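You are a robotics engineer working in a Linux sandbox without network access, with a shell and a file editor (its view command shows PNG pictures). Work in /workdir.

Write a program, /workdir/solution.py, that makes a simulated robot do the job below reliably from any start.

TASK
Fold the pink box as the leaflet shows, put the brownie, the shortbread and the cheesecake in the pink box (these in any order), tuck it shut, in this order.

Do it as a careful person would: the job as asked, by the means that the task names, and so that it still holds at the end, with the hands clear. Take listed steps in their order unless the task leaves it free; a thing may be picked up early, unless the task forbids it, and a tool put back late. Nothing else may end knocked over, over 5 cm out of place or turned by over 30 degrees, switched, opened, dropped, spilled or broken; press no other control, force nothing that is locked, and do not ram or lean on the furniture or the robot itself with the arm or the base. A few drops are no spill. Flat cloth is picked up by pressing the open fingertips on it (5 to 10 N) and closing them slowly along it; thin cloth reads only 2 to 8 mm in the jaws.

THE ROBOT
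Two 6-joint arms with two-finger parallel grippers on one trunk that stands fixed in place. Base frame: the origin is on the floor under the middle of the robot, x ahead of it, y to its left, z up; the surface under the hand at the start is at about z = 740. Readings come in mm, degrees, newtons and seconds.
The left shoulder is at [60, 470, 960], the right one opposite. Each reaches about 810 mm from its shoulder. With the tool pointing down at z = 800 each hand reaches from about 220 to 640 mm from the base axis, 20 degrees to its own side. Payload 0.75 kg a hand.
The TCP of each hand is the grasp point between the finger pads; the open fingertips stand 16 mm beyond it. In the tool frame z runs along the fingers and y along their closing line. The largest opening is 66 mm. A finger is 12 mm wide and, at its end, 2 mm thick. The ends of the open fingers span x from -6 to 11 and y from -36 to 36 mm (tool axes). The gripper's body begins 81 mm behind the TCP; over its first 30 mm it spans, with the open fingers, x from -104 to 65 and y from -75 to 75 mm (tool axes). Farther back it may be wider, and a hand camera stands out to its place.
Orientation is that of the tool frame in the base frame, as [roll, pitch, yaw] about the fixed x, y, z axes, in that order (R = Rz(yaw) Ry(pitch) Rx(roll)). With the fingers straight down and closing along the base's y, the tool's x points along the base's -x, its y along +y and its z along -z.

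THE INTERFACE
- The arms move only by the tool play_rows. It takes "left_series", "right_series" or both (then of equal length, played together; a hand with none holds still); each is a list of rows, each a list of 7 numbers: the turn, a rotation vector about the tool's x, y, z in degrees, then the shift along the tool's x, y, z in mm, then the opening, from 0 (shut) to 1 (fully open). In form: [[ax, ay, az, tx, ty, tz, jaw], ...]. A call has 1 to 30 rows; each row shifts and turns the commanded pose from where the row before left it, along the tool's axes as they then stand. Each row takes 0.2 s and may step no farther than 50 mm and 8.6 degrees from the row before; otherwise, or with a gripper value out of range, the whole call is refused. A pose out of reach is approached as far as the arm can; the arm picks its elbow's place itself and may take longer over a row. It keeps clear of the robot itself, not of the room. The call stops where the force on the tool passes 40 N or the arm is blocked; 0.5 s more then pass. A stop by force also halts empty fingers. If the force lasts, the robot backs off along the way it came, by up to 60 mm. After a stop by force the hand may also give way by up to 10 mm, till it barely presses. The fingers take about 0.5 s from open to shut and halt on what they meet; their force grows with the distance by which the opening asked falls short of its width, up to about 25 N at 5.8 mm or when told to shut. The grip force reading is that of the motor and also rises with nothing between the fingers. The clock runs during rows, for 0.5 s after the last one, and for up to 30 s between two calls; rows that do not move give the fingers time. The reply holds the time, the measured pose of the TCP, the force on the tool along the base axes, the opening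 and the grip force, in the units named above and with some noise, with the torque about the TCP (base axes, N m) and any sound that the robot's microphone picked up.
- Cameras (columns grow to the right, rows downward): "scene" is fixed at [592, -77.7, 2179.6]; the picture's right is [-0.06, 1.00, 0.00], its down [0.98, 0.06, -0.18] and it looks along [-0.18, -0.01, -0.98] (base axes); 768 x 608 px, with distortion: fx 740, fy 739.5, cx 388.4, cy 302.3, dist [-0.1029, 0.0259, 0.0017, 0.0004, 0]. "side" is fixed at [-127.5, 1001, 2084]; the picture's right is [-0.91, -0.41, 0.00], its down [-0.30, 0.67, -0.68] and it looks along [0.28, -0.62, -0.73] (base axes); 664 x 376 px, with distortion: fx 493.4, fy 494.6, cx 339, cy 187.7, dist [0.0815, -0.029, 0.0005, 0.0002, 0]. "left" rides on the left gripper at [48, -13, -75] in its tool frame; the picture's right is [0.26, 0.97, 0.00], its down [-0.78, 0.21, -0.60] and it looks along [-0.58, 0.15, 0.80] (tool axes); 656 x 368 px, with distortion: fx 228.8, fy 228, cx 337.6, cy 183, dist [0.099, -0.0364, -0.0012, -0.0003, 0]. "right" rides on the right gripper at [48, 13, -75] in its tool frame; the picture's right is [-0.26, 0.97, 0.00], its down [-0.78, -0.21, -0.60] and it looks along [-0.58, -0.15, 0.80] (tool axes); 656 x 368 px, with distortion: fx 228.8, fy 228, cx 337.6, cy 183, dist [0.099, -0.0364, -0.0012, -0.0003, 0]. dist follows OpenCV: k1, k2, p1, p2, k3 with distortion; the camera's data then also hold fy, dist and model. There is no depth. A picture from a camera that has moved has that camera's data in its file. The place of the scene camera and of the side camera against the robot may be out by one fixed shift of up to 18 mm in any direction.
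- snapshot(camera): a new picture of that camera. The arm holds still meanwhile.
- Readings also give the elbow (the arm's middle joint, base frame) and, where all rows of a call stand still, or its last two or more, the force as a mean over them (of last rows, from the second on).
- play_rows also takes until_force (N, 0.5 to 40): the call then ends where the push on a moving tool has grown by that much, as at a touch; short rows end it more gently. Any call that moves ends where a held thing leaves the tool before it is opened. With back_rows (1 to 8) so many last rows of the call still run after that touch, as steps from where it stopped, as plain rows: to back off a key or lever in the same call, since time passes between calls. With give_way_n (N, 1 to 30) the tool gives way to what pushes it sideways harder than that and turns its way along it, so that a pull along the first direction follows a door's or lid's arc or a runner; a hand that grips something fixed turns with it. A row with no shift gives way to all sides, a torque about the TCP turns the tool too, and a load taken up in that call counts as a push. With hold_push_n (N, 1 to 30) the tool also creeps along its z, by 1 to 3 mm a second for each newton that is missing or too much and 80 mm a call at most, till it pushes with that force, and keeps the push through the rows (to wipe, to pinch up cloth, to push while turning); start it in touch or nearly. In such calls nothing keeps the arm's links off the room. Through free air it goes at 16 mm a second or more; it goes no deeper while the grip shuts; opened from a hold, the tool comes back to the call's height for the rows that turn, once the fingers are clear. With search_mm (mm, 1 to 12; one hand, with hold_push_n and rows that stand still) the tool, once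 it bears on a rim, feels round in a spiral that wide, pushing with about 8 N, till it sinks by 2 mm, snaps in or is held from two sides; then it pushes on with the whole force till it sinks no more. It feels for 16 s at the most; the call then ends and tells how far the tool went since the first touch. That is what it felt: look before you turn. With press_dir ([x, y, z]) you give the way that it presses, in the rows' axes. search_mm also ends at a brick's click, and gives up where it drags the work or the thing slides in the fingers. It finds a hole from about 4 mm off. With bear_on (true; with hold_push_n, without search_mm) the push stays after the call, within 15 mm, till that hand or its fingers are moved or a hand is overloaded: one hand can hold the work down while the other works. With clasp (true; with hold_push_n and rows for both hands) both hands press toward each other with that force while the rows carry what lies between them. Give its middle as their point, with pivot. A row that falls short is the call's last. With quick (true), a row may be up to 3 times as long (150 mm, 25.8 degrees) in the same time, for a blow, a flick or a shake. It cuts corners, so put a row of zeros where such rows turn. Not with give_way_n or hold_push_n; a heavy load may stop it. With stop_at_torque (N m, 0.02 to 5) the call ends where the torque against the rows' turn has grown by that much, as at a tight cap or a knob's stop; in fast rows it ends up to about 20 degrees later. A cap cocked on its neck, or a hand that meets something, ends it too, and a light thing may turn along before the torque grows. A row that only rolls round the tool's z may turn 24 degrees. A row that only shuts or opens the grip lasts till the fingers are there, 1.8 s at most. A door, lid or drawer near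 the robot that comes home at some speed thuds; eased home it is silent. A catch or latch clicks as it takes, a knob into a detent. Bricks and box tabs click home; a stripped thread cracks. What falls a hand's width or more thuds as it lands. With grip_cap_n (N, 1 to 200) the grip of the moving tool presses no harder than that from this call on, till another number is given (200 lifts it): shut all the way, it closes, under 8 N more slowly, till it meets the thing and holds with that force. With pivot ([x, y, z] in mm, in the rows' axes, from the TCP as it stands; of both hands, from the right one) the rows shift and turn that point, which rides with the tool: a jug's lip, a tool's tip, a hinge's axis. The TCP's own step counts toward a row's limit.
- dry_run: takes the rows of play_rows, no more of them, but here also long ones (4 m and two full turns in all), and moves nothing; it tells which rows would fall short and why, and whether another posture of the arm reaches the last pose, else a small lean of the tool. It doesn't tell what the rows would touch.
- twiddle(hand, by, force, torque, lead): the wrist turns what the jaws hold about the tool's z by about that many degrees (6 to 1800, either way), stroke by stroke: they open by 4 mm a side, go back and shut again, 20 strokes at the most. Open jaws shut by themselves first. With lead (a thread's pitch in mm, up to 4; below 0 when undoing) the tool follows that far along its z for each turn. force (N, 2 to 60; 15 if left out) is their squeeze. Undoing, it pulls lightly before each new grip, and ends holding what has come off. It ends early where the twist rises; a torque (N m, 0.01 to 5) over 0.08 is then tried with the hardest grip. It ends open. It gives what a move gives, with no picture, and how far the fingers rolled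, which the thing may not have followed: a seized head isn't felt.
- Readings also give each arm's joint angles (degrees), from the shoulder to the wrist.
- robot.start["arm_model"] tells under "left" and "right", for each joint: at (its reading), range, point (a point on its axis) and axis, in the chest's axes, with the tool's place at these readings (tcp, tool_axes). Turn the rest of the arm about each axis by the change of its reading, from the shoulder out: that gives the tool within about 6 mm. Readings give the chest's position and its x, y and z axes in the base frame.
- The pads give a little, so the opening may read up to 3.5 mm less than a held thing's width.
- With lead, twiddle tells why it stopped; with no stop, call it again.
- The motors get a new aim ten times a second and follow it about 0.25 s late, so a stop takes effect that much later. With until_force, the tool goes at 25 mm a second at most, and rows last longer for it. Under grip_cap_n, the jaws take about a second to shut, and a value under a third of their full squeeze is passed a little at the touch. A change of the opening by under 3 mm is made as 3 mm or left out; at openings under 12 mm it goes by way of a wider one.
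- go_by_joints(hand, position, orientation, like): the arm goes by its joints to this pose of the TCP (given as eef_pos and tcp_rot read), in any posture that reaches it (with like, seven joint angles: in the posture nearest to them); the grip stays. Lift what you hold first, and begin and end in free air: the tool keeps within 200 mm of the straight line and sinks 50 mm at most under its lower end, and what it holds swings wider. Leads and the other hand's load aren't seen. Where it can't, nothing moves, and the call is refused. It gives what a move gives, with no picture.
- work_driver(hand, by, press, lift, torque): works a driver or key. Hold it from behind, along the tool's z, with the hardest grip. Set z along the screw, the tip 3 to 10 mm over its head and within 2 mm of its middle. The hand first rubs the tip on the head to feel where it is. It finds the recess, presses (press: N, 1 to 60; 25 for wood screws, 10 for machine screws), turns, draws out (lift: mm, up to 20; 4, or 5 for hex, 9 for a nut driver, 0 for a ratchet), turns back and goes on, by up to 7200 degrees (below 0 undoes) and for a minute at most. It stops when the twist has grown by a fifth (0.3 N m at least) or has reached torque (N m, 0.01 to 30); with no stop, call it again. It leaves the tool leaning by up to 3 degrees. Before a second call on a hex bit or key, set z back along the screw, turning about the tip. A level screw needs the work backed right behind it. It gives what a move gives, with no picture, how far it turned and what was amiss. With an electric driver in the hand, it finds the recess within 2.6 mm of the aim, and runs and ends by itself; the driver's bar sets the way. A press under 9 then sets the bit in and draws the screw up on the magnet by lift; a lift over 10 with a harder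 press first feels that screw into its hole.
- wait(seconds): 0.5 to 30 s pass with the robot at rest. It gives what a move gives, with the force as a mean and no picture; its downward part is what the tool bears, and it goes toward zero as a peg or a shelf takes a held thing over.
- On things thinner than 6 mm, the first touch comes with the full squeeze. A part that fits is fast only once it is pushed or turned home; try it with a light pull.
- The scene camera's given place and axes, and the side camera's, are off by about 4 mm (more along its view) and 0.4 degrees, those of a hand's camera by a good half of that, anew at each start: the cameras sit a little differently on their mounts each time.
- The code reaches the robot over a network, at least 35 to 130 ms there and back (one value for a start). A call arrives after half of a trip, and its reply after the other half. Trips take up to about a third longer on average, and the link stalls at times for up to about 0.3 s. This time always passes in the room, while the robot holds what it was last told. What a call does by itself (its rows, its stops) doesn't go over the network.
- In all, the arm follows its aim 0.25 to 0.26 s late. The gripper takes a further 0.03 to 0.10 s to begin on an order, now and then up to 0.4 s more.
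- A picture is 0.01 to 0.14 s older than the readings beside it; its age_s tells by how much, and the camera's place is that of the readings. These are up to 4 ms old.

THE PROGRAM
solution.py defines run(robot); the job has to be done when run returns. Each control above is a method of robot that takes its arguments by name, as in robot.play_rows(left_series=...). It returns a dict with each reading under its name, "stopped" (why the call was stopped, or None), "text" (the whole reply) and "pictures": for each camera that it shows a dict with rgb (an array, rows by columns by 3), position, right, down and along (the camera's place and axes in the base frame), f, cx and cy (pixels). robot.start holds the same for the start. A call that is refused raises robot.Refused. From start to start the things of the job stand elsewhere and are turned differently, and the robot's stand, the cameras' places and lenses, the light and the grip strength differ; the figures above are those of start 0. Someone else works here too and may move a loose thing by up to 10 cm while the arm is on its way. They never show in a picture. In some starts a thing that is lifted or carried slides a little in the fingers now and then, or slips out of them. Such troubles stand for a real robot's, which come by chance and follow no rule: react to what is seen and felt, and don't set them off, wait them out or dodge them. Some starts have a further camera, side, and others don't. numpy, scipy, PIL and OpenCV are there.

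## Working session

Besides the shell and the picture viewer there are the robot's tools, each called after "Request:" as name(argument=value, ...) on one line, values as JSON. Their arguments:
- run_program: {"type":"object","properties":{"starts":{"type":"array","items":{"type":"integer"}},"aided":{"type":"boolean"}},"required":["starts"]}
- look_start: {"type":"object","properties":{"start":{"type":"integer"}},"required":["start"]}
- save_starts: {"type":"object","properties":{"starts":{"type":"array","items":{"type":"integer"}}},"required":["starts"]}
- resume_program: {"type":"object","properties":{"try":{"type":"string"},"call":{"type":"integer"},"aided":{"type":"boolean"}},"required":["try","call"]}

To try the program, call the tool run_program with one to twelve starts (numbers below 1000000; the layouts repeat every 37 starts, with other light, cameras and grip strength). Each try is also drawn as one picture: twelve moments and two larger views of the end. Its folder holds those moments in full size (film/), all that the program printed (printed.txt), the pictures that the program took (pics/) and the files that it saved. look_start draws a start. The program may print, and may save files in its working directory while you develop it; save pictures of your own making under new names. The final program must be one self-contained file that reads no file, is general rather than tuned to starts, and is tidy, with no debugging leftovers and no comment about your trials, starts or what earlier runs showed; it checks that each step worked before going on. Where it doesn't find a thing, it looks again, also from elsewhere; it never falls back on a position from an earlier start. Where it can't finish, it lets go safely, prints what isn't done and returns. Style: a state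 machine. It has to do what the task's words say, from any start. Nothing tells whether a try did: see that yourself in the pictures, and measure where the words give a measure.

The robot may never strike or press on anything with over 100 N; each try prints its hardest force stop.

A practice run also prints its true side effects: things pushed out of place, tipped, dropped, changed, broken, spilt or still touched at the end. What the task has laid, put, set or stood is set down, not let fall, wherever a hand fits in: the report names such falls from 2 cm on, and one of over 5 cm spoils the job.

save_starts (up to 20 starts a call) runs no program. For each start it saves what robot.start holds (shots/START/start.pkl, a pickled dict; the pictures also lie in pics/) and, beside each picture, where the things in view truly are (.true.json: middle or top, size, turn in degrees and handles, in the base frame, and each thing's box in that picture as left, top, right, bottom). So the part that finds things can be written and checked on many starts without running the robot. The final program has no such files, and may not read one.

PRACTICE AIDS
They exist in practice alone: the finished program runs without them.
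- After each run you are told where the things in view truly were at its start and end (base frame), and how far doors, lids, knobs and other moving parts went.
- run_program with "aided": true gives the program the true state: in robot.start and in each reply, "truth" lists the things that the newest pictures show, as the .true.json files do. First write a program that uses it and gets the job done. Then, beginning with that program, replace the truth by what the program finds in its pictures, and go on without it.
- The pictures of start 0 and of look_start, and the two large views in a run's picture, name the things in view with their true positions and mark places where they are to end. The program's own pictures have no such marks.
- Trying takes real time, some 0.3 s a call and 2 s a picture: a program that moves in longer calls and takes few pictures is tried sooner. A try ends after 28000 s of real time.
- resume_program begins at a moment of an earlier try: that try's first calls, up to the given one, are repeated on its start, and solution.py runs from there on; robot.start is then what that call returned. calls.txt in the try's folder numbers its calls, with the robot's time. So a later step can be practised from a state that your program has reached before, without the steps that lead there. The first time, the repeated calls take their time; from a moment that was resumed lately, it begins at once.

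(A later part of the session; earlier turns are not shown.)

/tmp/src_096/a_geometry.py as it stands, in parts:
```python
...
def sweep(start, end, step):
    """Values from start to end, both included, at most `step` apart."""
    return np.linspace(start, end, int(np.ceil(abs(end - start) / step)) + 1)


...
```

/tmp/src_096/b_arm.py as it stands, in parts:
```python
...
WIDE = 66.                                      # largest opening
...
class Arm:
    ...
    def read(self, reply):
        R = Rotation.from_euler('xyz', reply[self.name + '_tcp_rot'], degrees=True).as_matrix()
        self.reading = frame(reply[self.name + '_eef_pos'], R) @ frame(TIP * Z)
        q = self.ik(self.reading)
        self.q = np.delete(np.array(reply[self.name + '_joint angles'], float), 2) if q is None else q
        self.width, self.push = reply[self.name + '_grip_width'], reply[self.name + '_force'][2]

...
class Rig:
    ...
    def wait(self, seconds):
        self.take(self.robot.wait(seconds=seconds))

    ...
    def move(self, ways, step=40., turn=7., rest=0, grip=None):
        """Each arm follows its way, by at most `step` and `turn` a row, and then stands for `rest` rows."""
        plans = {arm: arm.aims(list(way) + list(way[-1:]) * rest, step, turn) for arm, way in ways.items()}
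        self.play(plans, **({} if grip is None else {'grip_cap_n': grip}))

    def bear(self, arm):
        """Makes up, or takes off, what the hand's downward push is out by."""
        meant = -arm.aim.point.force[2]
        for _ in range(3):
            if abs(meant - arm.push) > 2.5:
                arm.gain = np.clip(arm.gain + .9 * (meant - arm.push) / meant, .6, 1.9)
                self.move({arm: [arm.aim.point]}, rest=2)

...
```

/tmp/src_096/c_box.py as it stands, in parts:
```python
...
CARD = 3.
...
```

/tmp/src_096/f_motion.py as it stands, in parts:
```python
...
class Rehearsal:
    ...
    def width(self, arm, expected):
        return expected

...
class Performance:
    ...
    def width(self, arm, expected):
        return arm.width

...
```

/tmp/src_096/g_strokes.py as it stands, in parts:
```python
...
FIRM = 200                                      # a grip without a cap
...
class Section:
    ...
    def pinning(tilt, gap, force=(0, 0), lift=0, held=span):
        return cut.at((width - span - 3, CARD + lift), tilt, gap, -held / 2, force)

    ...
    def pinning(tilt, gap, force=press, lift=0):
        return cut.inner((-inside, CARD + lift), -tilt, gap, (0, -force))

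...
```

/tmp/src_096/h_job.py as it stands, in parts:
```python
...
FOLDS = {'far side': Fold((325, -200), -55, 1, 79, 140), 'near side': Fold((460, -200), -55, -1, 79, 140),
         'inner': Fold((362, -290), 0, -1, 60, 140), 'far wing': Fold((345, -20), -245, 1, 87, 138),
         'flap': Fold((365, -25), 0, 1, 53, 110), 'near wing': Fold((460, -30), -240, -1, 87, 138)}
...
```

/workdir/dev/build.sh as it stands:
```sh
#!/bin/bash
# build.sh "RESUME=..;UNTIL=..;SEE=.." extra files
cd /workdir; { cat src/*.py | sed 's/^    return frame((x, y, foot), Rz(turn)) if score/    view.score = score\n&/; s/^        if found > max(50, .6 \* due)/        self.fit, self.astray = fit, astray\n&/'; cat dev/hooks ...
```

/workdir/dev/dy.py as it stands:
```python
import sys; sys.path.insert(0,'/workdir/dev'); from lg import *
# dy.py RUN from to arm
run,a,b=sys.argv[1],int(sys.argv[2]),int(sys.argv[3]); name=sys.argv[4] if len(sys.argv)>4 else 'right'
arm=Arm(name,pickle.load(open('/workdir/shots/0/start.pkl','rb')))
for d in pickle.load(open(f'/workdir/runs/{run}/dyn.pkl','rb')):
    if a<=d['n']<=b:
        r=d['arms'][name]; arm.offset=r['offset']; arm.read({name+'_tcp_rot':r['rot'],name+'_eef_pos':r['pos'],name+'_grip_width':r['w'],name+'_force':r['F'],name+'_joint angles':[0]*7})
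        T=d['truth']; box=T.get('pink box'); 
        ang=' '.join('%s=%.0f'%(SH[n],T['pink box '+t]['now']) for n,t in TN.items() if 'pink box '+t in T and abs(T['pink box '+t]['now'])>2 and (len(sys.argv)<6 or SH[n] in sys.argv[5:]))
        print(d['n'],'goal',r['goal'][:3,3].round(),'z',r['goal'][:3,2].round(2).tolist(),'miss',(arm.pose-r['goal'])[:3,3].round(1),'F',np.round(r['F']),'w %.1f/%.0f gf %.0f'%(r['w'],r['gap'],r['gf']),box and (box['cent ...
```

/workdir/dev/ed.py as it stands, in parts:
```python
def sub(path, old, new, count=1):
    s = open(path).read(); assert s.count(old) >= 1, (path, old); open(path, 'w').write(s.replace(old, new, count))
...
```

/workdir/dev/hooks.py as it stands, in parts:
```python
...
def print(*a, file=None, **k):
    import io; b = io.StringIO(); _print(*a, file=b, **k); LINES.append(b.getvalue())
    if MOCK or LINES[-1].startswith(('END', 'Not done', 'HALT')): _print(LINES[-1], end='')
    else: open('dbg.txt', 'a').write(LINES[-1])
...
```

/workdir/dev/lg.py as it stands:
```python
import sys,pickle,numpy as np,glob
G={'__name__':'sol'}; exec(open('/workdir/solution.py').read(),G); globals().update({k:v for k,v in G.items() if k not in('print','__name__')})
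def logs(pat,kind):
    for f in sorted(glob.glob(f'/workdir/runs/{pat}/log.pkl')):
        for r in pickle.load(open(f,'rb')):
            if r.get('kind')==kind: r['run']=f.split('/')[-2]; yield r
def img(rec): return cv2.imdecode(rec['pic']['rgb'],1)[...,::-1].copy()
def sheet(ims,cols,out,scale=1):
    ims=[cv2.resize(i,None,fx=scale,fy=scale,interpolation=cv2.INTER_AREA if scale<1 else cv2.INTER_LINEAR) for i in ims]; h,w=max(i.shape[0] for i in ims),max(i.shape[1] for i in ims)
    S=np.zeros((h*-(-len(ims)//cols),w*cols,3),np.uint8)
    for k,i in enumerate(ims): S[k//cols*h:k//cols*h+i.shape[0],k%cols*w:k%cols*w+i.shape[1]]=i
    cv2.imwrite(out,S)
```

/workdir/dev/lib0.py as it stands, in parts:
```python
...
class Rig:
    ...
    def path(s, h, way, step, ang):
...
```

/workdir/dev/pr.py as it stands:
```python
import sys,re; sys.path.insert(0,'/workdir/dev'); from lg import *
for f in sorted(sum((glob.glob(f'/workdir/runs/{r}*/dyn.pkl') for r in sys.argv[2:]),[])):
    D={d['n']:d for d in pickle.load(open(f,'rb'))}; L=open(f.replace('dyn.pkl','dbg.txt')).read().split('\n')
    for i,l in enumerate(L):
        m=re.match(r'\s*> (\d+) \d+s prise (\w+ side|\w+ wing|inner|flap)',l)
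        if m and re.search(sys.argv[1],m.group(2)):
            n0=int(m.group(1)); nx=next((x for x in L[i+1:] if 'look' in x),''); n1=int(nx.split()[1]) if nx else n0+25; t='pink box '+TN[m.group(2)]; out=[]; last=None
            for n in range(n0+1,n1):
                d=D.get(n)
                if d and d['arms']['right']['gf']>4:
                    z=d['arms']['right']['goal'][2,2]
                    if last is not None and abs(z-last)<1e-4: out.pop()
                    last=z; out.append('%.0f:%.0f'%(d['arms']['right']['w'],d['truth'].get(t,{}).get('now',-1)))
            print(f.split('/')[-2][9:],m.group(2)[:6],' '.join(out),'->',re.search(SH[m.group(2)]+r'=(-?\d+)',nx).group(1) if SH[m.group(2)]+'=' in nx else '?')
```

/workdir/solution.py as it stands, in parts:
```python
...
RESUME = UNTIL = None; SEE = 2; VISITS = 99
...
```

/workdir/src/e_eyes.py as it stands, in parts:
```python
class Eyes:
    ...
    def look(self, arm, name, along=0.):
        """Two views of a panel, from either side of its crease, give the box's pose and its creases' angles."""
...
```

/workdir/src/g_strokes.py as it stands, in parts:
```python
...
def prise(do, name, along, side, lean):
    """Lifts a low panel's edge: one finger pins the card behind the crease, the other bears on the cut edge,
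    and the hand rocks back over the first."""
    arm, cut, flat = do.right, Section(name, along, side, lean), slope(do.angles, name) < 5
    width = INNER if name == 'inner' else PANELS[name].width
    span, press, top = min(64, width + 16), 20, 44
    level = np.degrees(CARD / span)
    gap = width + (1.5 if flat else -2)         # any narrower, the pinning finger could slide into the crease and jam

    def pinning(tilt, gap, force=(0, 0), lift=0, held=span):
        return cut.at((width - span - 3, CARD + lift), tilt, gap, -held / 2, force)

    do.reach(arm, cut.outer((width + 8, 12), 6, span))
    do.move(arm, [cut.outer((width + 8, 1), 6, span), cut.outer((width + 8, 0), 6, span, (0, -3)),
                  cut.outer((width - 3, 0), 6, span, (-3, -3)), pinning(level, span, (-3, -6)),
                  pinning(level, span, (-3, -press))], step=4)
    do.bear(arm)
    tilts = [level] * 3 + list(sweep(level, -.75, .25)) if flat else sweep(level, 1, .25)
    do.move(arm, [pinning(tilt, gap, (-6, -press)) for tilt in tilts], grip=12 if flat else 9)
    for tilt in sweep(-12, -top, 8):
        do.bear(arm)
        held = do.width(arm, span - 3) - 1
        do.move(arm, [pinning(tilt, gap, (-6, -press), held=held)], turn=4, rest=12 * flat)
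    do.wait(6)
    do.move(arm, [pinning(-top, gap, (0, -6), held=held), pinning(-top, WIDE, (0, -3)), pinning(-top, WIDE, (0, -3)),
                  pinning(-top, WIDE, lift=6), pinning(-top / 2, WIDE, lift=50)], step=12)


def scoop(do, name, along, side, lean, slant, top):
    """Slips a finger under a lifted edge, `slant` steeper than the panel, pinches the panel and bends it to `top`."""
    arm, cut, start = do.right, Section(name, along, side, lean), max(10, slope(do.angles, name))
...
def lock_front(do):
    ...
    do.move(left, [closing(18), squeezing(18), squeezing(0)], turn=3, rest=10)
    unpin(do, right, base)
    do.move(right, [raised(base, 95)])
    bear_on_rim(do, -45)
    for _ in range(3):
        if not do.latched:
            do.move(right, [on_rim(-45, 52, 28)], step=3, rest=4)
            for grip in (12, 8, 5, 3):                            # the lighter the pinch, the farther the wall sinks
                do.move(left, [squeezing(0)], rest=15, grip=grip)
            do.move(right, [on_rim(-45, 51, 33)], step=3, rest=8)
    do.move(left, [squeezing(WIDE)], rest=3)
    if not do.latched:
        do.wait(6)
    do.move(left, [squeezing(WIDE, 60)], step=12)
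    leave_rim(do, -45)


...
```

```bash
cd /workdir && ls runs/096_start99/pics/*.png | sed -n '38,70p' | xargs -n1 basename | tr '\n' ' '; python3 - <<'E'
import sys; sys.path.insert(0,'dev')
from lg import *
L=[r for r in logs('096_start99','look')]
print([ (r['views'][0]['n']) for r in L][:14])
r=[r for r in L if r['views'][0]['n']>=288][0]
ims=[img({'pic':v['pic']})[...,::-1] for v in r['views']]+[img({'pic':r['scene']['pic']})[...,::-1]]
sheet([i[...,::-1] for i in ims[:2]],1,'/tmp/hook.png',1.8)
E
```

```text
130_scene.png 142_right.png 146_right.png 147_scene.png 171_right.png 174_right.png 175_scene.png 199_right.png 203_right.png 204_scene.png 206_right.png 209_right.png 210_scene.png 224_right.png 227_right.png 228_scene.png 247_right.png 250_right.png 251_scene.png 269_right.png 272_right.png 273_scene.png 287_right.png 289_right.png 290_scene.png 292_right.png 294_right.png 295_scene.png 306_right.png 308_right.png 309_scene.png 328_right.png 330_right.png [101, 116, 141, 167, 173, 190, 211, 232, 249, 254, 268, 289, 296, 303]
```

View /tmp/hook.png

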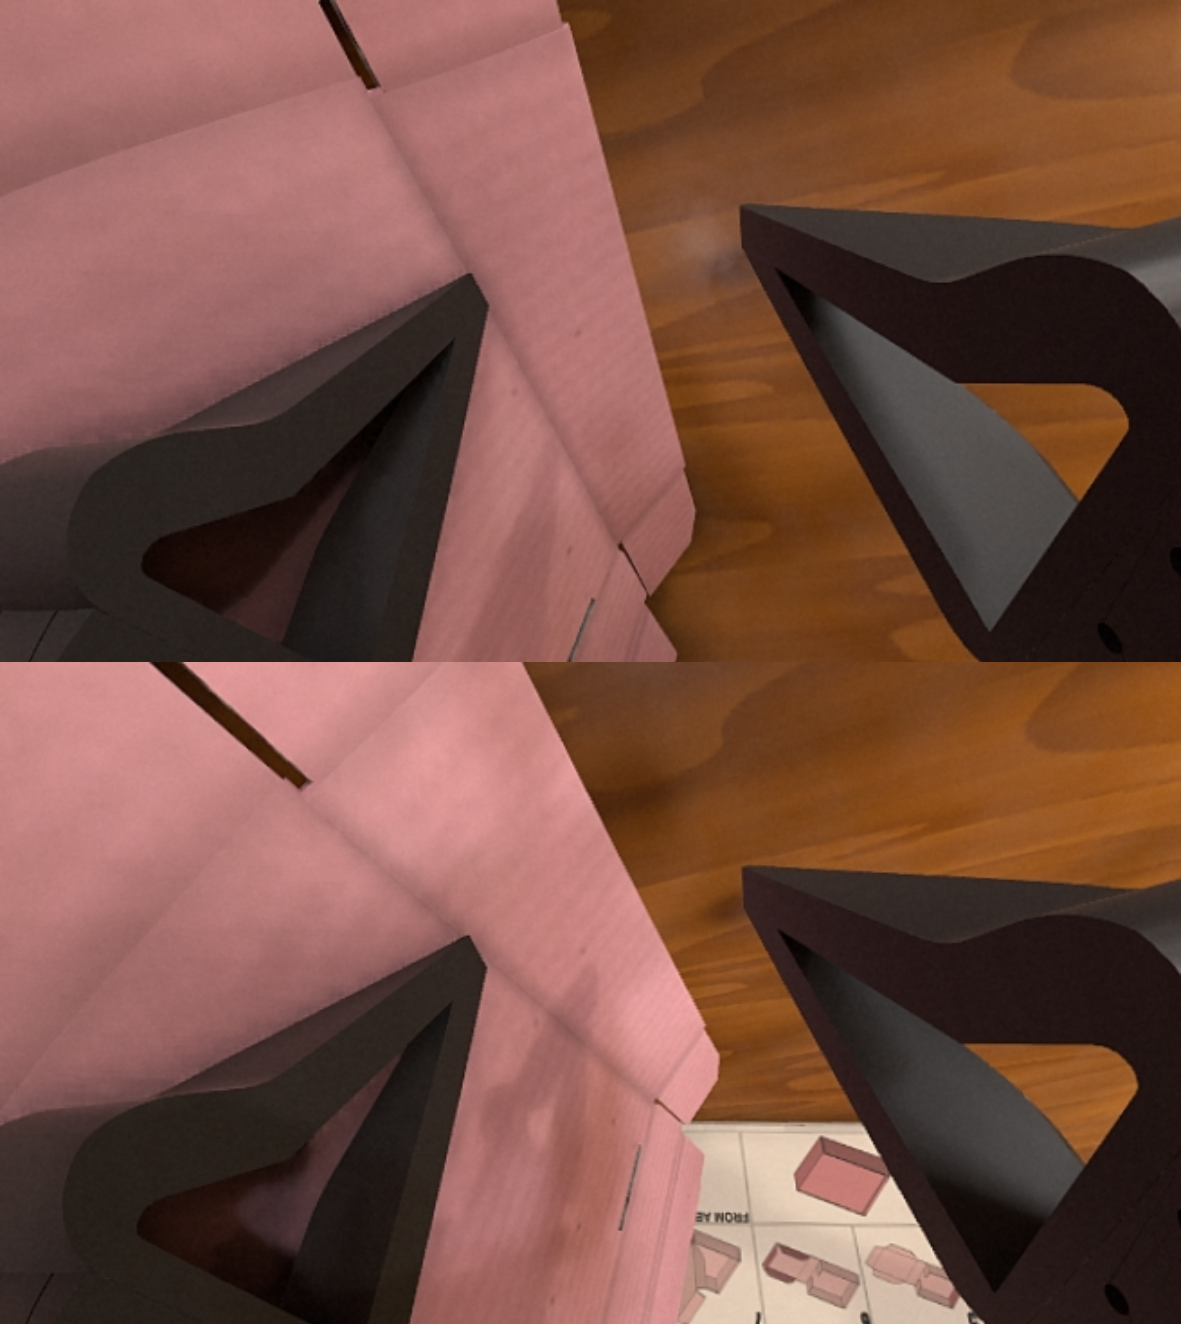

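```bash
cd /workdir && for p in 'far side' inner 'far wing' flap 'near wing'; do python3 dev/pr.py "$p" 096 091 | cut -c1-100; done; python3 dev/dy.py 096_start97 255 300 right NS | grep -E 'z \[-0\.[3-7]' | cut -c1-170
```

```text
74 far si 66:3 64:18 63:29 58:36 -> 15
74 far si 62:17 60:34 58:45 56:56 51:62 -> 33
76 far si 65:4 64:18 63:28 -> 10
76 far si 65:12 63:29 61:40 59:50 54:57 51:64 -> 35
79 far si 65:3 65:18 63:28 59:37 -> 17
79 far si 62:18 60:36 58:47 55:58 51:66 -> 36
80 far si 66:4 64:18 63:28 55:34 -> 16
80 far si 63:17 61:35 59:46 56:57 53:66 50:75 -> 42
81 far si 65:4 64:18 63:28 -> 10
81 far si 65:12 64:29 62:39 60:50 57:60 -> 31
82 far si 65:3 64:18 63:28 60:36 -> 15
82 far si 65:17 63:34 60:46 58:56 52:61 49:70 -> 39
83 far si 65:3 64:18 63:28 -> 11
83 far si 64:12 63:29 61:40 59:50 54:57 50:63 -> 34
84 far si 66:4 64:18 63:29 56:34 -> 14
84 far si 65:15 63:33 61:44 58:55 53:62 51:72 -> 40
85 far si 65:3 64:18 63:29 62:38 -> 18
85 far si 63:19 61:37 59:48 56:59 51:66 48:74 -> 41
86 far si 64:4 64:18 62:28 -> 10
86 far si 62:11 61:28 59:38 57:48 54:56 50:62 -> 33
88 far si 66:4 65:18 63:28 56:34 -> 14
88 far si 65:16 62:33 61:44 58:55 54:63 50:70 -> 39
63 far si 65:4 64:18 63:29 61:39 54:44 -> 18
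63 far si 62:19 60:37 58:48 56:58 52:68 -> 44
64 far si 66:4 64:18 63:29 58:37 55:44 -> 24
67 far si 65:3 64:18 63:28 -> 10
67 far si 64:12 63:28 61:39 59:49 51:50 -> 31
68 far si 64:4 64:18 62:29 61:39 -> 19
92 far si 66:4 64:18 63:29 57:35 56:44 -> 21
93 far si 65:3 64:18 63:28 -> 11
93 far si 63:13 62:30 60:41 58:51 51:56 50:64 -> 35
94 far si 66:4 64:18 63:28 -> 11
94 far si 65:12 63:30 61:40 59:51 52:56 50:64 -> 35
95 far si 65:3 65:18 64:28 -> 11
95 far si 65:13 63:30 62:41 59:52 56:61 50:66 -> 36
96 far si 65:3 64:18 63:28 56:35 -> 15
96 far si 65:16 62:34 61:44 58:55 55:65 50:72 -> 39
97 far si 65:3 64:18 63:28 62:39 -> 17
97 far si 61:18 59:36 57:46 55:57 51:65 -> 34
98 far si 65:3 64:18 64:28 54:33 -> 16
98 far si 63:16 61:34 59:45 56:56 54:66 50:74 -> 41
99 far si 65:4 64:18 63:28 55:34 -> 16
99 far si 62:17 60:35 59:45 57:55 50:61 -> 31
74 inner 65:1 64:9 63:14 55:23 54:30 -> 12
74 inner 65:13 63:25 62:32 60:41 55:55 51:70 -> 38
76 inner 65:1 65:9 64:14 62:24 52:29 -> 11
76 inner 64:12 63:24 61:30 59:38 55:55 52:66 -> 36
79 inner 64:2 63:9 62:14 61:23 -> 10
79 inner 63:11 62:22 60:29 59:37 54:48 49:59 -> 31
80 inner 65:1 65:9 64:14 62:23 52:30 50:38 -> 18
81 inner 65:1 65:9 64:14 62:23 -> 10
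81 inner 66:11 64:22 62:29 60:38 56:51 52:65 -> 35
82 inner 65:1 64:9 64:14 62:22 52:29 -> 17
82 inner 60:19 58:31 56:38 54:48 49:62 -> 37
83 inner 64:2 64:9 63:14 57:23 -> 17
83 inner 59:18 57:30 56:37 53:47 48:59 -> 38
84 inner 65:1 64:9 63:14 55:22 54:29 -> 12
84 inner 63:12 61:24 60:32 58:40 50:49 48:59 -> 32
85 inner 65:2 65:9 64:15 62:24 51:30 50:39 -> 18
86 inner 64:2 64:9 63:14 58:22 -> 7
86 inner 64:8 63:18 62:24 60:32 56:42 53:56 -> 29
88 inner 66:1 65:9 64:14 62:23 54:30 -> 14
88 inner 63:15 61:27 60:34 57:44 49:52 47:62 -> 34
63 inner 66:1 65:9 64:14 62:23 -> 10
63 inner 65:11 63:22 62:29 59:40 56:52 51:68 -> 37
64 inner 65:1 64:9 63:14 55:22 54:28 -> 10
64 inner 63:11 61:22 60:29 58:37 53:49 48:58 -> 31
67 inner 65:2 64:9 63:14 53:21 -> 7
67 inner 66:7 64:18 63:24 61:32 55:44 49:50 -> 26
68 inner 65:1 64:9 63:14 62:23 52:31 -> 17
68 inner 59:19 57:31 56:39 53:50 49:61 -> 37
92 inner 65:2 64:9 64:14 62:24 54:31 50:38 -> 18
93 inner 65:1 65:9 64:14 54:22 53:28 -> 13
93 inner 65:13 63:26 61:33 59:42 50:51 48:60 -> 32
94 inner 65:2 65:9 64:14 55:21 53:28 -> 11
94 inner 64:12 63:24 61:31 59:39 49:45 48:57 -> 30
95 inner 65:2 64:9 64:14 53:20 52:27 -> 16
95 inner 60:18 58:29 57:36 54:46 49:58 -> 31
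96 inner 65:2 65:9 64:14 62:24 -> 9
96 inner 65:10 64:22 62:28 61:37 57:52 53:65 -> 35
97 inner 65:1 64:9 63:14 54:22 -> 18
97 inner 59:19 57:31 55:39 53:50 -> 38
98 inner 64:1 64:8 63:14 55:21 52:26 -> 16
98 inner 62:18 60:30 58:37 55:48 51:62 48:74 -> 44
74 far wi 59:5 58:20 57:32 50:39 48:46 -> 23
76 far wi 59:4 58:20 56:31 -> 12
76 far wi 59:14 57:33 55:44 52:56 -> 30
79 far wi 60:4 59:20 57:32 -> 13
79 far wi 59:15 56:33 54:45 52:57 48:66 44:75 -> 42
80 far wi 59:4 58:20 56:31 -> 13
80 far wi 58:15 56:33 54:44 52:56 43:55 -> 30
81 far wi 58:4 56:19 55:30 -> 11
81 far wi 59:12 57:31 55:43 53:54 44:55 -> 29
82 far wi 58:4 57:20 56:31 53:40 -> 18
82 far wi 58:21 56:40 53:53 50:65 43:71 -> 46
83 far wi 59:5 58:20 56:32 -> 13
83 far wi 58:16 56:35 54:47 51:59 43:62 41:70 -> 39
84 far wi 58:4 57:19 56:31 54:42 47:46 46:56 -> 30
85 far wi 59:5 58:20 56:31 55:41 -> 21
86 far wi 58:4 57:20 56:31 54:41 -> 20
88 far wi 59:4 58:20 57:31 -> 12
88 far wi 59:14 57:33 55:45 51:56 44:59 42:68 -> 38
63 far wi 59:4 58:20 56:31 55:42 -> 21
64 far wi 59:5 58:20 56:31 -> 12
64 far wi 58:15 56:33 54:45 52:57 44:59 42:67 -> 37
67 far wi 59:4 58:21 57:31 -> 15
67 far wi 59:17 56:36 54:48 51:61 43:63 -> 40
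68 far wi 59:4 58:20 57:32 51:38 -> 18
92 far wi 58:4 57:20 56:31 54:41 -> 19
93 far wi 59:4 58:19 57:30 -> 12
93 far wi 59:14 57:32 55:44 53:55 46:60 44:69 -> 38
94 far wi 59:5 58:20 57:32 -> 15
94 far wi 59:16 56:36 54:48 51:60 45:66 42:75 -> 43
95 far wi 58:4 57:20 56:31 -> 12
95 far wi 58:14 57:33 55:45 52:56 48:66 44:75 -> 42
96 far wi 58:4 56:20 55:31 53:41 -> 20
97 far wi 59:4 58:20 57:32 49:37 -> 18
98 far wi 58:4 57:20 56:31 54:40 -> 21
98 far wi 55:23 52:42 50:54 47:65 43:77 -> 50
74 flap 55:5 55:20 54:31 50:40 48:49 46:58 -> 31
76 flap 62:0 48:4 47:18 47:26 -> 28
79 flap 55:6 54:21 53:31 52:42 -> 21
80 flap 57:5 56:20 55:32 46:36 -> 28
81 flap 58:5 57:21 56:32 46:35 -> 28
82 flap 53:5 52:20 51:30 -> 14
82 flap 57:17 54:36 52:47 49:57 46:68 43:80 -> 45
83 flap 59:6 57:22 56:33 53:42 46:47 -> 24
84 flap 58:4 57:21 56:32 -> 22
85 flap 61:0 51:5 51:19 50:28 48:37 47:46 -> 28
86 flap 62:0 46:4 -> 7
86 flap 61:7 50:9 50:24 49:34 48:45 46:54 44:63 -> 34
88 flap 62:0 52:5 52:20 51:29 50:39 48:49 46:58 -> 31
63 flap 59:5 58:21 57:32 47:38 46:47 -> 25
64 flap 53:6 52:20 51:30 49:40 48:50 46:58 -> 31
67 flap 61:1 48:5 -> 28
68 flap 62:0 50:5 50:19 49:29 48:38 47:48 -> 31
92 flap 62:1 54:5 53:20 52:30 50:40 49:50 46:58 -> 31
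93 flap 62:0 46:4 -> 14
93 flap 50:17 48:34 47:44 -> 38
94 flap 58:5 56:21 55:32 -> 15
94 flap 62:15 50:18 49:35 47:46 46:56 -> 35
95 flap 57:5 56:21 55:32 47:36 -> 23
96 flap 59:5 57:21 56:32 -> 16
96 flap 55:19 53:37 51:49 48:59 45:70 -> 45
97 flap 52:4 52:19 51:30 50:40 49:49 46:58 -> 32
98 flap 58:5 57:21 56:31 -> 28
74 near w 53:5 52:20 52:30 50:39 49:49 46:56 -> 30
76 near w 53:4 52:18 51:29 47:36 46:46 -> 24
79 near w 53:5 52:19 51:30 50:39 48:48 46:58 -> 31
80 near w 58:5 57:20 56:31 52:40 47:47 46:56 -> 30
81 near w 58:4 56:20 55:31 53:41 46:45 -> 23
82 near w 54:4 53:19 52:30 51:40 47:47 46:57 -> 30
83 near w 52:6 52:20 51:30 48:38 46:48 45:56 -> 30
84 near w 57:4 56:20 55:30 50:38 48:48 47:57 -> 31
85 near w 57:4 56:20 55:31 51:39 48:47 46:56 -> 30
86 near w 54:4 54:19 52:29 51:39 47:47 46:56 -> 30
88 near w 56:5 55:20 54:31 49:38 48:48 46:56 -> 30
63 near w 56:4 55:20 54:30 53:41 50:51 46:56 -> 29
64 near w 54:5 53:20 52:30 50:39 49:49 46:57 -> 31
67 near w 53:5 52:20 51:30 49:39 48:49 46:58 -> 31
68 near w 53:5 52:20 51:30 50:40 48:49 46:58 -> 32
92 near w 53:5 52:19 51:29 50:39 49:49 46:57 -> 31
93 near w 53:5 52:20 51:30 48:38 47:47 -> 30
94 near w 53:5 53:20 52:29 49:38 48:48 46:56 -> 30
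95 near w 58:5 57:21 56:32 48:38 47:48 45:54 -> 29
96 near w 58:5 57:21 56:32 47:36 -> 28
97 near w 53:4 52:19 51:29 50:38 49:48 46:58 -> 31
98 near w 59:5 58:20 56:32 54:43 50:52 -> 30
```

```bash
cd /workdir && cat dev/ed.py && python3 - <<'E'
import sys; sys.path.insert(0,'dev')
from ed import *
sub(G,"""    for tilt in sweep(-12, -top, 8):
        do.bear(arm)
        held = do.width(arm, span - 3) - 1
        do.move(arm, [pinning(tilt, gap, (-6, -press), held=held)], turn=4, rest=12 * flat)
    do.wait(6)
    do.move(arm, [pinning(-top, gap, (0, -6), held=held), pinning(-top, WIDE, (0, -3)), pinning(-top, WIDE, (0, -3)),
                  pinning(-top, WIDE, lift=6), pinning(-top / 2, WIDE, lift=50)], step=12)
""","""    for tilt in sweep(-12, -top, 8):
        do.bear(arm)
        held = do.width(arm, span - 3) - 1
        do.move(arm, [pinning(tilt, gap, (-6, -press), held=held)], turn=4, rest=12 * flat,
                grip=np.interp(tilt, (-36, -12), (3, grip)))
        if do.width(arm, span) < width + 3:
            break
    do.wait(6)
    do.move(arm, [pinning(tilt, gap, (0, -6), held=held), pinning(tilt, WIDE, (0, -3)), pinning(tilt, WIDE, (0, -3)),
                  pinning(tilt, WIDE, lift=6), pinning(tilt / 2, WIDE, lift=50)], step=12, grip=FIRM)
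""")
sub(G,"grip=12 if flat else 9)","grip=grip)")
sub(G,"""    level = np.degrees(CARD / span)
""","""    level, grip = np.degrees(CARD / span), 12 if flat else 9
""")
E
cat > dev/p1.py <<'E'
_run = run
def run(robot):
    global RESUME
    for r, ck in CANDS:
        t = float(open('/workdir/runs/%s/calls.txt' % r).read().split('\n')[ck-1].split()[1])
        if abs(t-robot.start['time_s']) < .25: RESUME = '%s/ck_%d.pkl' % (r, ck)
    _run(robot)
def experiment(job):
    name = job.state; job.states[name](); n = name[10:].replace('inner wall', 'inner'); job.look(job.right, n, FOLDS[n].along)
E
for s in 096_start99 096_start97 096_start63 091_start76 096_start67; do echo $s; grep -B3 'prise' runs/$s/dbg.txt | grep prise; ls runs/$s | grep ck_ | sed 's/ck_//;s/.pkl//' | sort -n | awk '$1>100 && $1<330' | tr '\n' ' '; echo; done; head -3 runs/096_start99/calls.txt
```

```text
def sub(path, old, new, count=1):
    s = open(path).read(); assert s.count(old) >= 1, (path, old); open(path, 'w').write(s.replace(old, new, count))
def cut(path, a, b, new):
    s = open(path).read(); i = s.index(a); j = s.index(b, i) if b else len(s); open(path, 'w').write(s[:i] + new + s[j:])
A, B, C, D, T, E, F, G, H, K = ['/workdir/src/%s.py' % n for n in 'a_geometry b_arm c_box d_sight d_tfit e_eyes f_motion g_strokes h_job'.split()] + ['/workdir/dev/hooks.py']
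096_start99
  > 194 398s prise far side -55 1 0 margin 48
  > 215 455s prise far side -55 1 0 margin 49
  > 271 575s prise near side -55 -1 0 margin 22
114 138 164 171 188 209 230 247 252 266 287 294 301 308 315 322 329 
096_start97
  > 70 152s prise far side -55 1 0 margin 50
  > 95 215s prise far side -55 1 0 margin 51
  > 152 348s prise near side -55 -1 0 margin 61
  > 302 728s prise inner 0 -1 0 margin 62
  > 326 790s prise inner 0 -1 0 margin 64
  > 461 1142s prise far wing -245 1 0 margin 31
  > 555 1380s prise flap 0 1 0 margin 65
  > 611 1510s prise near wing -240 -1 0 margin 57
109 126 132 147 166 182 187 201 215 220 234 239 253 259 275 281 296 320 
096_start63
  > 183 391s prise far side -55 1 0 margin 43
  > 205 449s prise far side -55 1 0 margin 43
  > 262 578s prise near side -55 -1 0 margin 59
  > 421 959s prise inner 0 -1 0 margin 61
  > 443 1019s prise inner 0 -1 0 margin 60
  > 585 1371s prise far wing -245 1 0 margin 31
  > 649 1536s prise flap 0 1 0 margin 52
  > 708 1674s prise near wing -240 -1 0 margin 57
111 131 154 161 177 199 220 239 245 257 275 292 297 312 327 
091_start76
  > 151 307s prise far side -55 1 0 margin 57
  > 172 365s prise far side -55 1 0 margin 58
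  > 233 501s prise near side -55 -1 0 margin 34
  > 255 554s prise near side -55 -1 0 margin 47
  > 413 933s prise inner 0 -1 0 margin 69
  > 435 992s prise inner 0 -1 0 margin 66
  > 567 1331s prise far wing -245 1 0 margin 38
  > 588 1389s prise far wing -245 1 0 margin 40
  > 652 1542s prise flap 0 1 0 margin 37
  > 711 1678s prise near wing -240 -1 0 margin 49
122 129 145 166 190 209 215 228 250 272 287 293 307 322 327 
096_start67
  > 93 195s prise far side -55 1 0 margin 48
  > 117 256s prise far side -55 1 0 margin 49
  > 172 375s prise near side -55 -1 0 margin 58
  > 190 423s prise near side -55 -1 0 margin 61
  > 357 811s prise inner 0 -1 0 margin 61
  > 377 868s prise inner 0 -1 0 margin 59
  > 505 1203s prise far wing -245 1 0 margin 30
  > 526 1260s prise far wing -245 1 0 margin 33
  > 595 1417s prise flap 0 1 0 margin 49
  > 655 1546s prise near wing -240 -1 0 margin 56
111 130 148 154 167 185 206 224 229 242 254 259 272 287 292 309 315 
1 3.4 s play_rows
2 6.8 s play_rows
3 6.9 s snapshot
```

```bash
cd /workdir && dev/build.sh "CANDS=[('096_start99',266),('096_start97',147),('096_start99',188),('096_start99',209),('091_start76',228),('096_start67',167)]" p1.py
```

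```text
(no output)
```

Request:
resume_program(try="096_start99", call=266, aided=true)

```text
start 99: the program ran to its end; ended at 627 s after 26 calls; force stops 1, the hardest at 40 N; side effects: none; picture: runs/097_start99/film.png
truly, at the start (base frame, mm): pink box middle [302.0, -167.0, 741.0], turned 164.0 degrees; brownie middle [599.0, 83.0, 751.0], turned -151.0 degrees; pink box inside top [301.0, -168.0, 743.0], turned 164.0 degrees; shortbread middle [319.0, 153.0, 749.0], turned 51.0 degrees; cheesecake middle [409.0, 167.0, 751.0], turned 46.0 degrees; pink box inner wall middle [352.0, 6.0, 741.0], turned to 0.0 degrees (shut 90.0, open 0.0); pink box wall top middle [344.0, -22.0, 741.0], turned to -0.0 degrees (shut 90.0, open 0.0); pink box left side middle [414.0, -200.0, 741.0], turned to 0.0 degrees (shut 90.0, open 0.0); pink box right front ear middle [224.0, -16.0, 741.0], turned to -0.0 degrees (shut 90.0, open 0.0); pink box front wall middle [336.0, -49.0, 741.0], turned to -0.0 degrees (shut 90.0, open 0.0); pink box right side middle [189.0, -134.0, 741.0], turned to 0.0 degrees (shut 90.0, open 0.0); pink box back wall middle [267.0, -284.0, 741.0], turned to -0.0 degrees (shut 90.0, open 0.0); pink box left front ear middle [448.0, -82.0, 741.0], turned to -0.0 degrees (shut 90.0, open 0.0); pink box left back ear middle [380.0, -316.0, 741.0], turned to 0.0 degrees (shut 90.0, open 0.0); pink box right back ear middle [155.0, -250.0, 741.0], turned to 0.0 degrees (shut 90.0, open 0.0); pink box lid middle [234.0, -396.0, 741.0], turned to 0.0 degrees (shut 90.0, open 0.0)
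truly, at the end (base frame, mm): pink box middle [426.0, -204.0, 741.0], turned -180.0 degrees; brownie middle [549.0, 345.0, 751.0], turned -130.0 degrees; pink box inside top [426.0, -206.0, 743.0], turned -180.0 degrees; shortbread middle [484.0, 246.0, 749.0], turned 74.0 degrees; cheesecake middle [364.0, 245.0, 751.0], turned 51.0 degrees; pink box right back ear middle [312.0, -326.0, 753.0], turned to 0.5 degrees (shut 90.0, open 0.0); pink box right side middle [311.0, -204.0, 753.0], turned to 26.1 degrees (shut 90.0, open 0.0); pink box back wall middle [426.0, -326.0, 742.0], turned to 0.0 degrees (shut 90.0, open 0.0); pink box right lid wing middle [319.0, -447.0, 742.0], turned to 0.5 degrees (shut 90.0, open 0.0); pink box right front ear middle [312.0, -82.0, 753.0], turned to 0.8 degrees (shut 90.0, open 0.0); pink box lid middle [426.0, -443.0, 742.0], turned to -0.1 degrees (shut 90.0, open 0.0); pink box left back ear middle [522.0, -326.0, 767.0], turned to -0.9 degrees (shut 90.0, open 0.0); pink box left side middle [521.0, -204.0, 767.0], turned to 81.1 degrees (shut 90.0, open 0.0); pink box front wall middle [426.0, -82.0, 742.0], turned to 0.3 degrees (shut 90.0, open 0.0); pink box wall top middle [426.0, -53.0, 742.0], turned to -0.0 degrees (shut 90.0, open 0.0); pink box inner wall middle [426.0, -24.0, 742.0], turned to -0.0 degrees (shut 90.0, open 0.0)
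truly, parts that move: pink box inner wall turns from 90 (shut) to 0 (open) degrees: 0 at the start, 0 to 0 on the way, -0 at the end; pink box wall top turns from 90 (shut) to 0 (open) degrees: -0 at the start, -0.1 to -0 on the way, -0 at the end; pink box left side turns from 90 (shut) to 0 (open) degrees: 0 at the start, 0 to 137.4 on the way, 81.1 at the end; pink box right front ear turns from 90 (shut) to 0 (open) degrees: -0 at the start, -0 to 1.1 on the way, 0.8 at the end; pink box front wall turns from 90 (shut) to 0 (open) degrees: -0 at the start, -0 to 1 on the way, 0.3 at the end; pink box right side turns from 90 (shut) to 0 (open) degrees: 0 at the start, 0 to 51.1 on the way, 26.1 at the end; pink box back wall turns from 90 (shut) to 0 (open) degrees: -0 at the start, -0.1 to 0.2 on the way, 0 at the end; pink box left front ear turns from 90 (shut) to 0 (open) degrees: -0 at the start, -4.1 to 0.3 on the way, -1 at the end
END raise the near side troubles 0 visits 1 1 4 4 5 1 calls 292 sim 627 real 25 cpu 2
```

Request:
resume_program(try="096_start97", call=147, aided=true)

```text
start 97: the program ran to its end; ended at 398 s after 23 calls; force stops 0; side effects: none; picture: runs/098_start97/film.png
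truly, at the start (base frame, mm): pink box middle [396.0, -62.0, 741.0], turned 178.0 degrees; brownie middle [436.0, 206.0, 751.0], turned -148.0 degrees; pink box inside top [396.0, -64.0, 743.0], turned 178.0 degrees; shortbread middle [308.0, 267.0, 749.0], turned -5.0 degrees; cheesecake middle [529.0, 270.0, 751.0], turned 179.0 degrees; pink box right side middle [279.0, -57.0, 741.0], turned to 0.0 degrees (shut 90.0, open 0.0); pink box right front ear middle [284.0, 65.0, 741.0], turned to -0.0 degrees (shut 90.0, open 0.0); pink box right back ear middle [274.0, -179.0, 741.0], turned to 0.0 degrees (shut 90.0, open 0.0); pink box front wall middle [401.0, 60.0, 741.0], turned to -0.0 degrees (shut 90.0, open 0.0); pink box back wall middle [391.0, -184.0, 741.0], turned to -0.0 degrees (shut 90.0, open 0.0); pink box wall top middle [402.0, 89.0, 741.0], turned to -0.0 degrees (shut 90.0, open 0.0); pink box inner wall middle [404.0, 117.0, 741.0], turned to 0.0 degrees (shut 90.0, open 0.0); pink box left side middle [513.0, -67.0, 741.0], turned to 0.0 degrees (shut 90.0, open 0.0); pink box right lid wing middle [279.0, -300.0, 741.0], turned to 0.0 degrees (shut 90.0, open 0.0); pink box left front ear middle [518.0, 55.0, 741.0], turned to -0.0 degrees (shut 90.0, open 0.0); pink box left back ear middle [508.0, -189.0, 741.0], turned to 0.0 degrees (shut 90.0, open 0.0)
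truly, at the end (base frame, mm): pink box middle [463.0, -200.0, 741.0], turned -180.0 degrees; brownie middle [436.0, 206.0, 751.0], turned -148.0 degrees; pink box inside top [463.0, -202.0, 743.0], turned -180.0 degrees; shortbread middle [308.0, 267.0, 749.0], turned -5.0 degrees; cheesecake middle [529.0, 270.0, 751.0], turned 179.0 degrees; pink box right back ear middle [350.0, -323.0, 754.0], turned to 0.5 degrees (shut 90.0, open 0.0); pink box right side middle [349.0, -201.0, 754.0], turned to 28.8 degrees (shut 90.0, open 0.0); pink box back wall middle [464.0, -322.0, 742.0], turned to 0.0 degrees (shut 90.0, open 0.0); pink box right lid wing middle [357.0, -443.0, 742.0], turned to 0.1 degrees (shut 90.0, open 0.0); pink box right front ear middle [349.0, -78.0, 754.0], turned to 0.9 degrees (shut 90.0, open 0.0); pink box lid middle [464.0, -439.0, 742.0], turned to -0.0 degrees (shut 90.0, open 0.0); pink box left back ear middle [560.0, -321.0, 767.0], turned to -1.0 degrees (shut 90.0, open 0.0); pink box left side middle [559.0, -200.0, 767.0], turned to 80.9 degrees (shut 90.0, open 0.0); pink box front wall middle [463.0, -78.0, 742.0], turned to 0.1 degrees (shut 90.0, open 0.0); pink box wall top middle [463.0, -49.0, 742.0], turned to 0.0 degrees (shut 90.0, open 0.0); pink box inner wall middle [462.0, -21.0, 742.0], turned to -0.0 degrees (shut 90.0, open 0.0)
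truly, parts that move: pink box right side turns from 90 (shut) to 0 (open) degrees: 0 at the start, 0 to 54.4 on the way, 28.8 at the end; pink box right front ear turns from 90 (shut) to 0 (open) degrees: -0 at the start, -0 to 1.2 on the way, 0.9 at the end; pink box right back ear turns from 90 (shut) to 0 (open) degrees: 0 at the start, 0 to 0.5 on the way, 0.5 at the end; pink box front wall turns from 90 (shut) to 0 (open) degrees: -0 at the start, -0 to 0.9 on the way, 0.1 at the end; pink box back wall turns from 90 (shut) to 0 (open) degrees: -0 at the start, -0.1 to 0.6 on the way, 0 at the end; pink box wall top turns from 90 (shut) to 0 (open) degrees: -0 at the start, -0 to -0 on the way, 0 at the end; pink box inner wall turns from 90 (shut) to 0 (open) degrees: 0 at the start, 0 to 0 on the way, -0 at the end; pink box left side turns from 90 (shut) to 0 (open) degrees: 0 at the start, 0 to 137.3 on the way, 80.9 at the end
END raise the near side troubles 0 visits 1 1 1 1 5 1 calls 170 sim 398 real 27 cpu 2
```

Request:
resume_program(try="096_start99", call=188, aided=true)

```text
start 99: the program ran to its end; ended at 451 s after 25 calls; force stops 0; side effects: none; picture: runs/099_start99/film.png
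truly, at the start (base frame, mm): pink box middle [302.0, -167.0, 741.0], turned 164.0 degrees; brownie middle [599.0, 83.0, 751.0], turned -151.0 degrees; pink box inside top [301.0, -168.0, 743.0], turned 164.0 degrees; shortbread middle [319.0, 153.0, 749.0], turned 51.0 degrees; cheesecake middle [409.0, 167.0, 751.0], turned 46.0 degrees; pink box inner wall middle [352.0, 6.0, 741.0], turned to 0.0 degrees (shut 90.0, open 0.0); pink box wall top middle [344.0, -22.0, 741.0], turned to -0.0 degrees (shut 90.0, open 0.0); pink box left side middle [414.0, -200.0, 741.0], turned to 0.0 degrees (shut 90.0, open 0.0); pink box right front ear middle [224.0, -16.0, 741.0], turned to -0.0 degrees (shut 90.0, open 0.0); pink box front wall middle [336.0, -49.0, 741.0], turned to -0.0 degrees (shut 90.0, open 0.0); pink box right side middle [189.0, -134.0, 741.0], turned to 0.0 degrees (shut 90.0, open 0.0); pink box back wall middle [267.0, -284.0, 741.0], turned to -0.0 degrees (shut 90.0, open 0.0); pink box left front ear middle [448.0, -82.0, 741.0], turned to -0.0 degrees (shut 90.0, open 0.0); pink box left back ear middle [380.0, -316.0, 741.0], turned to 0.0 degrees (shut 90.0, open 0.0); pink box right back ear middle [155.0, -250.0, 741.0], turned to 0.0 degrees (shut 90.0, open 0.0); pink box lid middle [234.0, -396.0, 741.0], turned to 0.0 degrees (shut 90.0, open 0.0)
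truly, at the end (base frame, mm): pink box middle [332.0, -186.0, 741.0], turned 173.0 degrees; brownie middle [549.0, 345.0, 751.0], turned -130.0 degrees; pink box inside top [332.0, -188.0, 743.0], turned 173.0 degrees; shortbread middle [484.0, 246.0, 749.0], turned 74.0 degrees; cheesecake middle [364.0, 245.0, 751.0], turned 51.0 degrees; pink box left side middle [447.0, -201.0, 749.0], turned to 15.9 degrees (shut 90.0, open 0.0); pink box left back ear middle [431.0, -322.0, 749.0], turned to 0.4 degrees (shut 90.0, open 0.0); pink box left front ear middle [463.0, -80.0, 749.0], turned to 0.2 degrees (shut 90.0, open 0.0); pink box back wall middle [316.0, -307.0, 742.0], turned to 0.0 degrees (shut 90.0, open 0.0); box leaflet middle [729.0, -239.0, 873.0], turned -108.0 degrees; pink box left lid wing middle [407.0, -441.0, 742.0], turned to 0.3 degrees (shut 90.0, open 0.0); pink box front wall middle [348.0, -65.0, 742.0], turned to 0.2 degrees (shut 90.0, open 0.0); pink box lid middle [301.0, -423.0, 742.0], turned to -0.0 degrees (shut 90.0, open 0.0); pink box wall top middle [352.0, -36.0, 742.0], turned to -0.0 degrees (shut 90.0, open 0.0); pink box inner wall middle [355.0, -8.0, 742.0], turned to -0.0 degrees (shut 90.0, open 0.0); pink box right side middle [216.0, -171.0, 742.0], turned to 0.4 degrees (shut 90.0, open 0.0)
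truly, parts that move: pink box inner wall turns from 90 (shut) to 0 (open) degrees: 0 at the start, 0 to 0 on the way, -0 at the end; pink box wall top turns from 90 (shut) to 0 (open) degrees: -0 at the start, -0.1 to -0 on the way, -0 at the end; pink box left side turns from 90 (shut) to 0 (open) degrees: 0 at the start, 0 to 36.5 on the way, 15.9 at the end; pink box right front ear turns from 90 (shut) to 0 (open) degrees: -0 at the start, -0 to 0.2 on the way, 0.2 at the end; pink box front wall turns from 90 (shut) to 0 (open) degrees: -0 at the start, -0 to 0.2 on the way, 0.2 at the end; pink box right side turns from 90 (shut) to 0 (open) degrees: 0 at the start, 0 to 0.4 on the way, 0.4 at the end; pink box back wall turns from 90 (shut) to 0 (open) degrees: -0 at the start, -0 to 0.2 on the way, 0 at the end; pink box left front ear turns from 90 (shut) to 0 (open) degrees: -0 at the start, -0 to 0.3 on the way, 0.2 at the end
END raise the far side troubles 0 visits 1 1 4 4 1 calls 213 sim 451 real 25 cpu 2
```

Request:
resume_program(try="096_start99", call=209, aided=true)

```text
start 99: the program ran to its end; ended at 494 s after 22 calls; force stops 0; side effects: none; picture: runs/100_start99/film.png
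truly, at the start (base frame, mm): pink box middle [302.0, -167.0, 741.0], turned 164.0 degrees; brownie middle [599.0, 83.0, 751.0], turned -151.0 degrees; pink box inside top [301.0, -168.0, 743.0], turned 164.0 degrees; shortbread middle [319.0, 153.0, 749.0], turned 51.0 degrees; cheesecake middle [409.0, 167.0, 751.0], turned 46.0 degrees; pink box inner wall middle [352.0, 6.0, 741.0], turned to 0.0 degrees (shut 90.0, open 0.0); pink box wall top middle [344.0, -22.0, 741.0], turned to -0.0 degrees (shut 90.0, open 0.0); pink box left side middle [414.0, -200.0, 741.0], turned to 0.0 degrees (shut 90.0, open 0.0); pink box right front ear middle [224.0, -16.0, 741.0], turned to -0.0 degrees (shut 90.0, open 0.0); pink box front wall middle [336.0, -49.0, 741.0], turned to -0.0 degrees (shut 90.0, open 0.0); pink box right side middle [189.0, -134.0, 741.0], turned to 0.0 degrees (shut 90.0, open 0.0); pink box back wall middle [267.0, -284.0, 741.0], turned to -0.0 degrees (shut 90.0, open 0.0); pink box left front ear middle [448.0, -82.0, 741.0], turned to -0.0 degrees (shut 90.0, open 0.0); pink box left back ear middle [380.0, -316.0, 741.0], turned to 0.0 degrees (shut 90.0, open 0.0); pink box right back ear middle [155.0, -250.0, 741.0], turned to 0.0 degrees (shut 90.0, open 0.0); pink box lid middle [234.0, -396.0, 741.0], turned to 0.0 degrees (shut 90.0, open 0.0)
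truly, at the end (base frame, mm): pink box middle [318.0, -185.0, 741.0], turned 172.0 degrees; brownie middle [549.0, 345.0, 751.0], turned -130.0 degrees; pink box inside top [318.0, -187.0, 743.0], turned 172.0 degrees; shortbread middle [484.0, 246.0, 749.0], turned 74.0 degrees; cheesecake middle [364.0, 245.0, 751.0], turned 51.0 degrees; pink box left side middle [431.0, -201.0, 753.0], turned to 25.4 degrees (shut 90.0, open 0.0); pink box left back ear middle [415.0, -321.0, 753.0], turned to 0.4 degrees (shut 90.0, open 0.0); pink box left front ear middle [448.0, -79.0, 753.0], turned to 0.2 degrees (shut 90.0, open 0.0); pink box back wall middle [301.0, -306.0, 742.0], turned to 0.2 degrees (shut 90.0, open 0.0); box leaflet middle [729.0, -239.0, 873.0], turned -108.0 degrees; pink box left lid wing middle [391.0, -440.0, 742.0], turned to 0.3 degrees (shut 90.0, open 0.0); pink box front wall middle [334.0, -64.0, 742.0], turned to 0.3 degrees (shut 90.0, open 0.0); pink box wall top middle [338.0, -35.0, 742.0], turned to -0.1 degrees (shut 90.0, open 0.0); pink box lid middle [286.0, -422.0, 742.0], turned to -0.2 degrees (shut 90.0, open 0.0); pink box inner wall middle [342.0, -7.0, 742.0], turned to -0.0 degrees (shut 90.0, open 0.0); pink box right side middle [202.0, -169.0, 742.0], turned to 0.3 degrees (shut 90.0, open 0.0)
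truly, parts that move: pink box inner wall turns from 90 (shut) to 0 (open) degrees: 0 at the start, 0 to 0 on the way, -0 at the end; pink box wall top turns from 90 (shut) to 0 (open) degrees: -0 at the start, -0.1 to -0 on the way, -0.1 at the end; pink box left side turns from 90 (shut) to 0 (open) degrees: 0 at the start, 0 to 50.8 on the way, 25.4 at the end; pink box right front ear turns from 90 (shut) to 0 (open) degrees: -0 at the start, -0 to -0 on the way, -0 at the end; pink box front wall turns from 90 (shut) to 0 (open) degrees: -0 at the start, -0 to 0.3 on the way, 0.3 at the end; pink box right side turns from 90 (shut) to 0 (open) degrees: 0 at the start, 0 to 0.4 on the way, 0.3 at the end; pink box back wall turns from 90 (shut) to 0 (open) degrees: -0 at the start, -0 to 0.2 on the way, 0.2 at the end; pink box left front ear turns from 90 (shut) to 0 (open) degrees: -0 at the start, -0 to 0.2 on the way, 0.2 at the end
END raise the far side troubles 0 visits 1 1 4 4 2 calls 231 sim 493 real 25 cpu 2
```

```bash
cd /workdir && ls -d runs/09[7-9]* runs/10*; python3 dev/pr.py side 097 098 099 100
```

```text
runs/097_start99
runs/098_start97
runs/099_start99
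runs/100_start99
99 near s 57:4 56:17 56:26 55:35 51:51 -> 26
97 near s 59:4 58:18 58:27 57:36 -> 29
99 far si 63:4 62:18 61:28 59:36 -> 16
99 far si 60:17 58:34 57:44 51:51 -> 25
```

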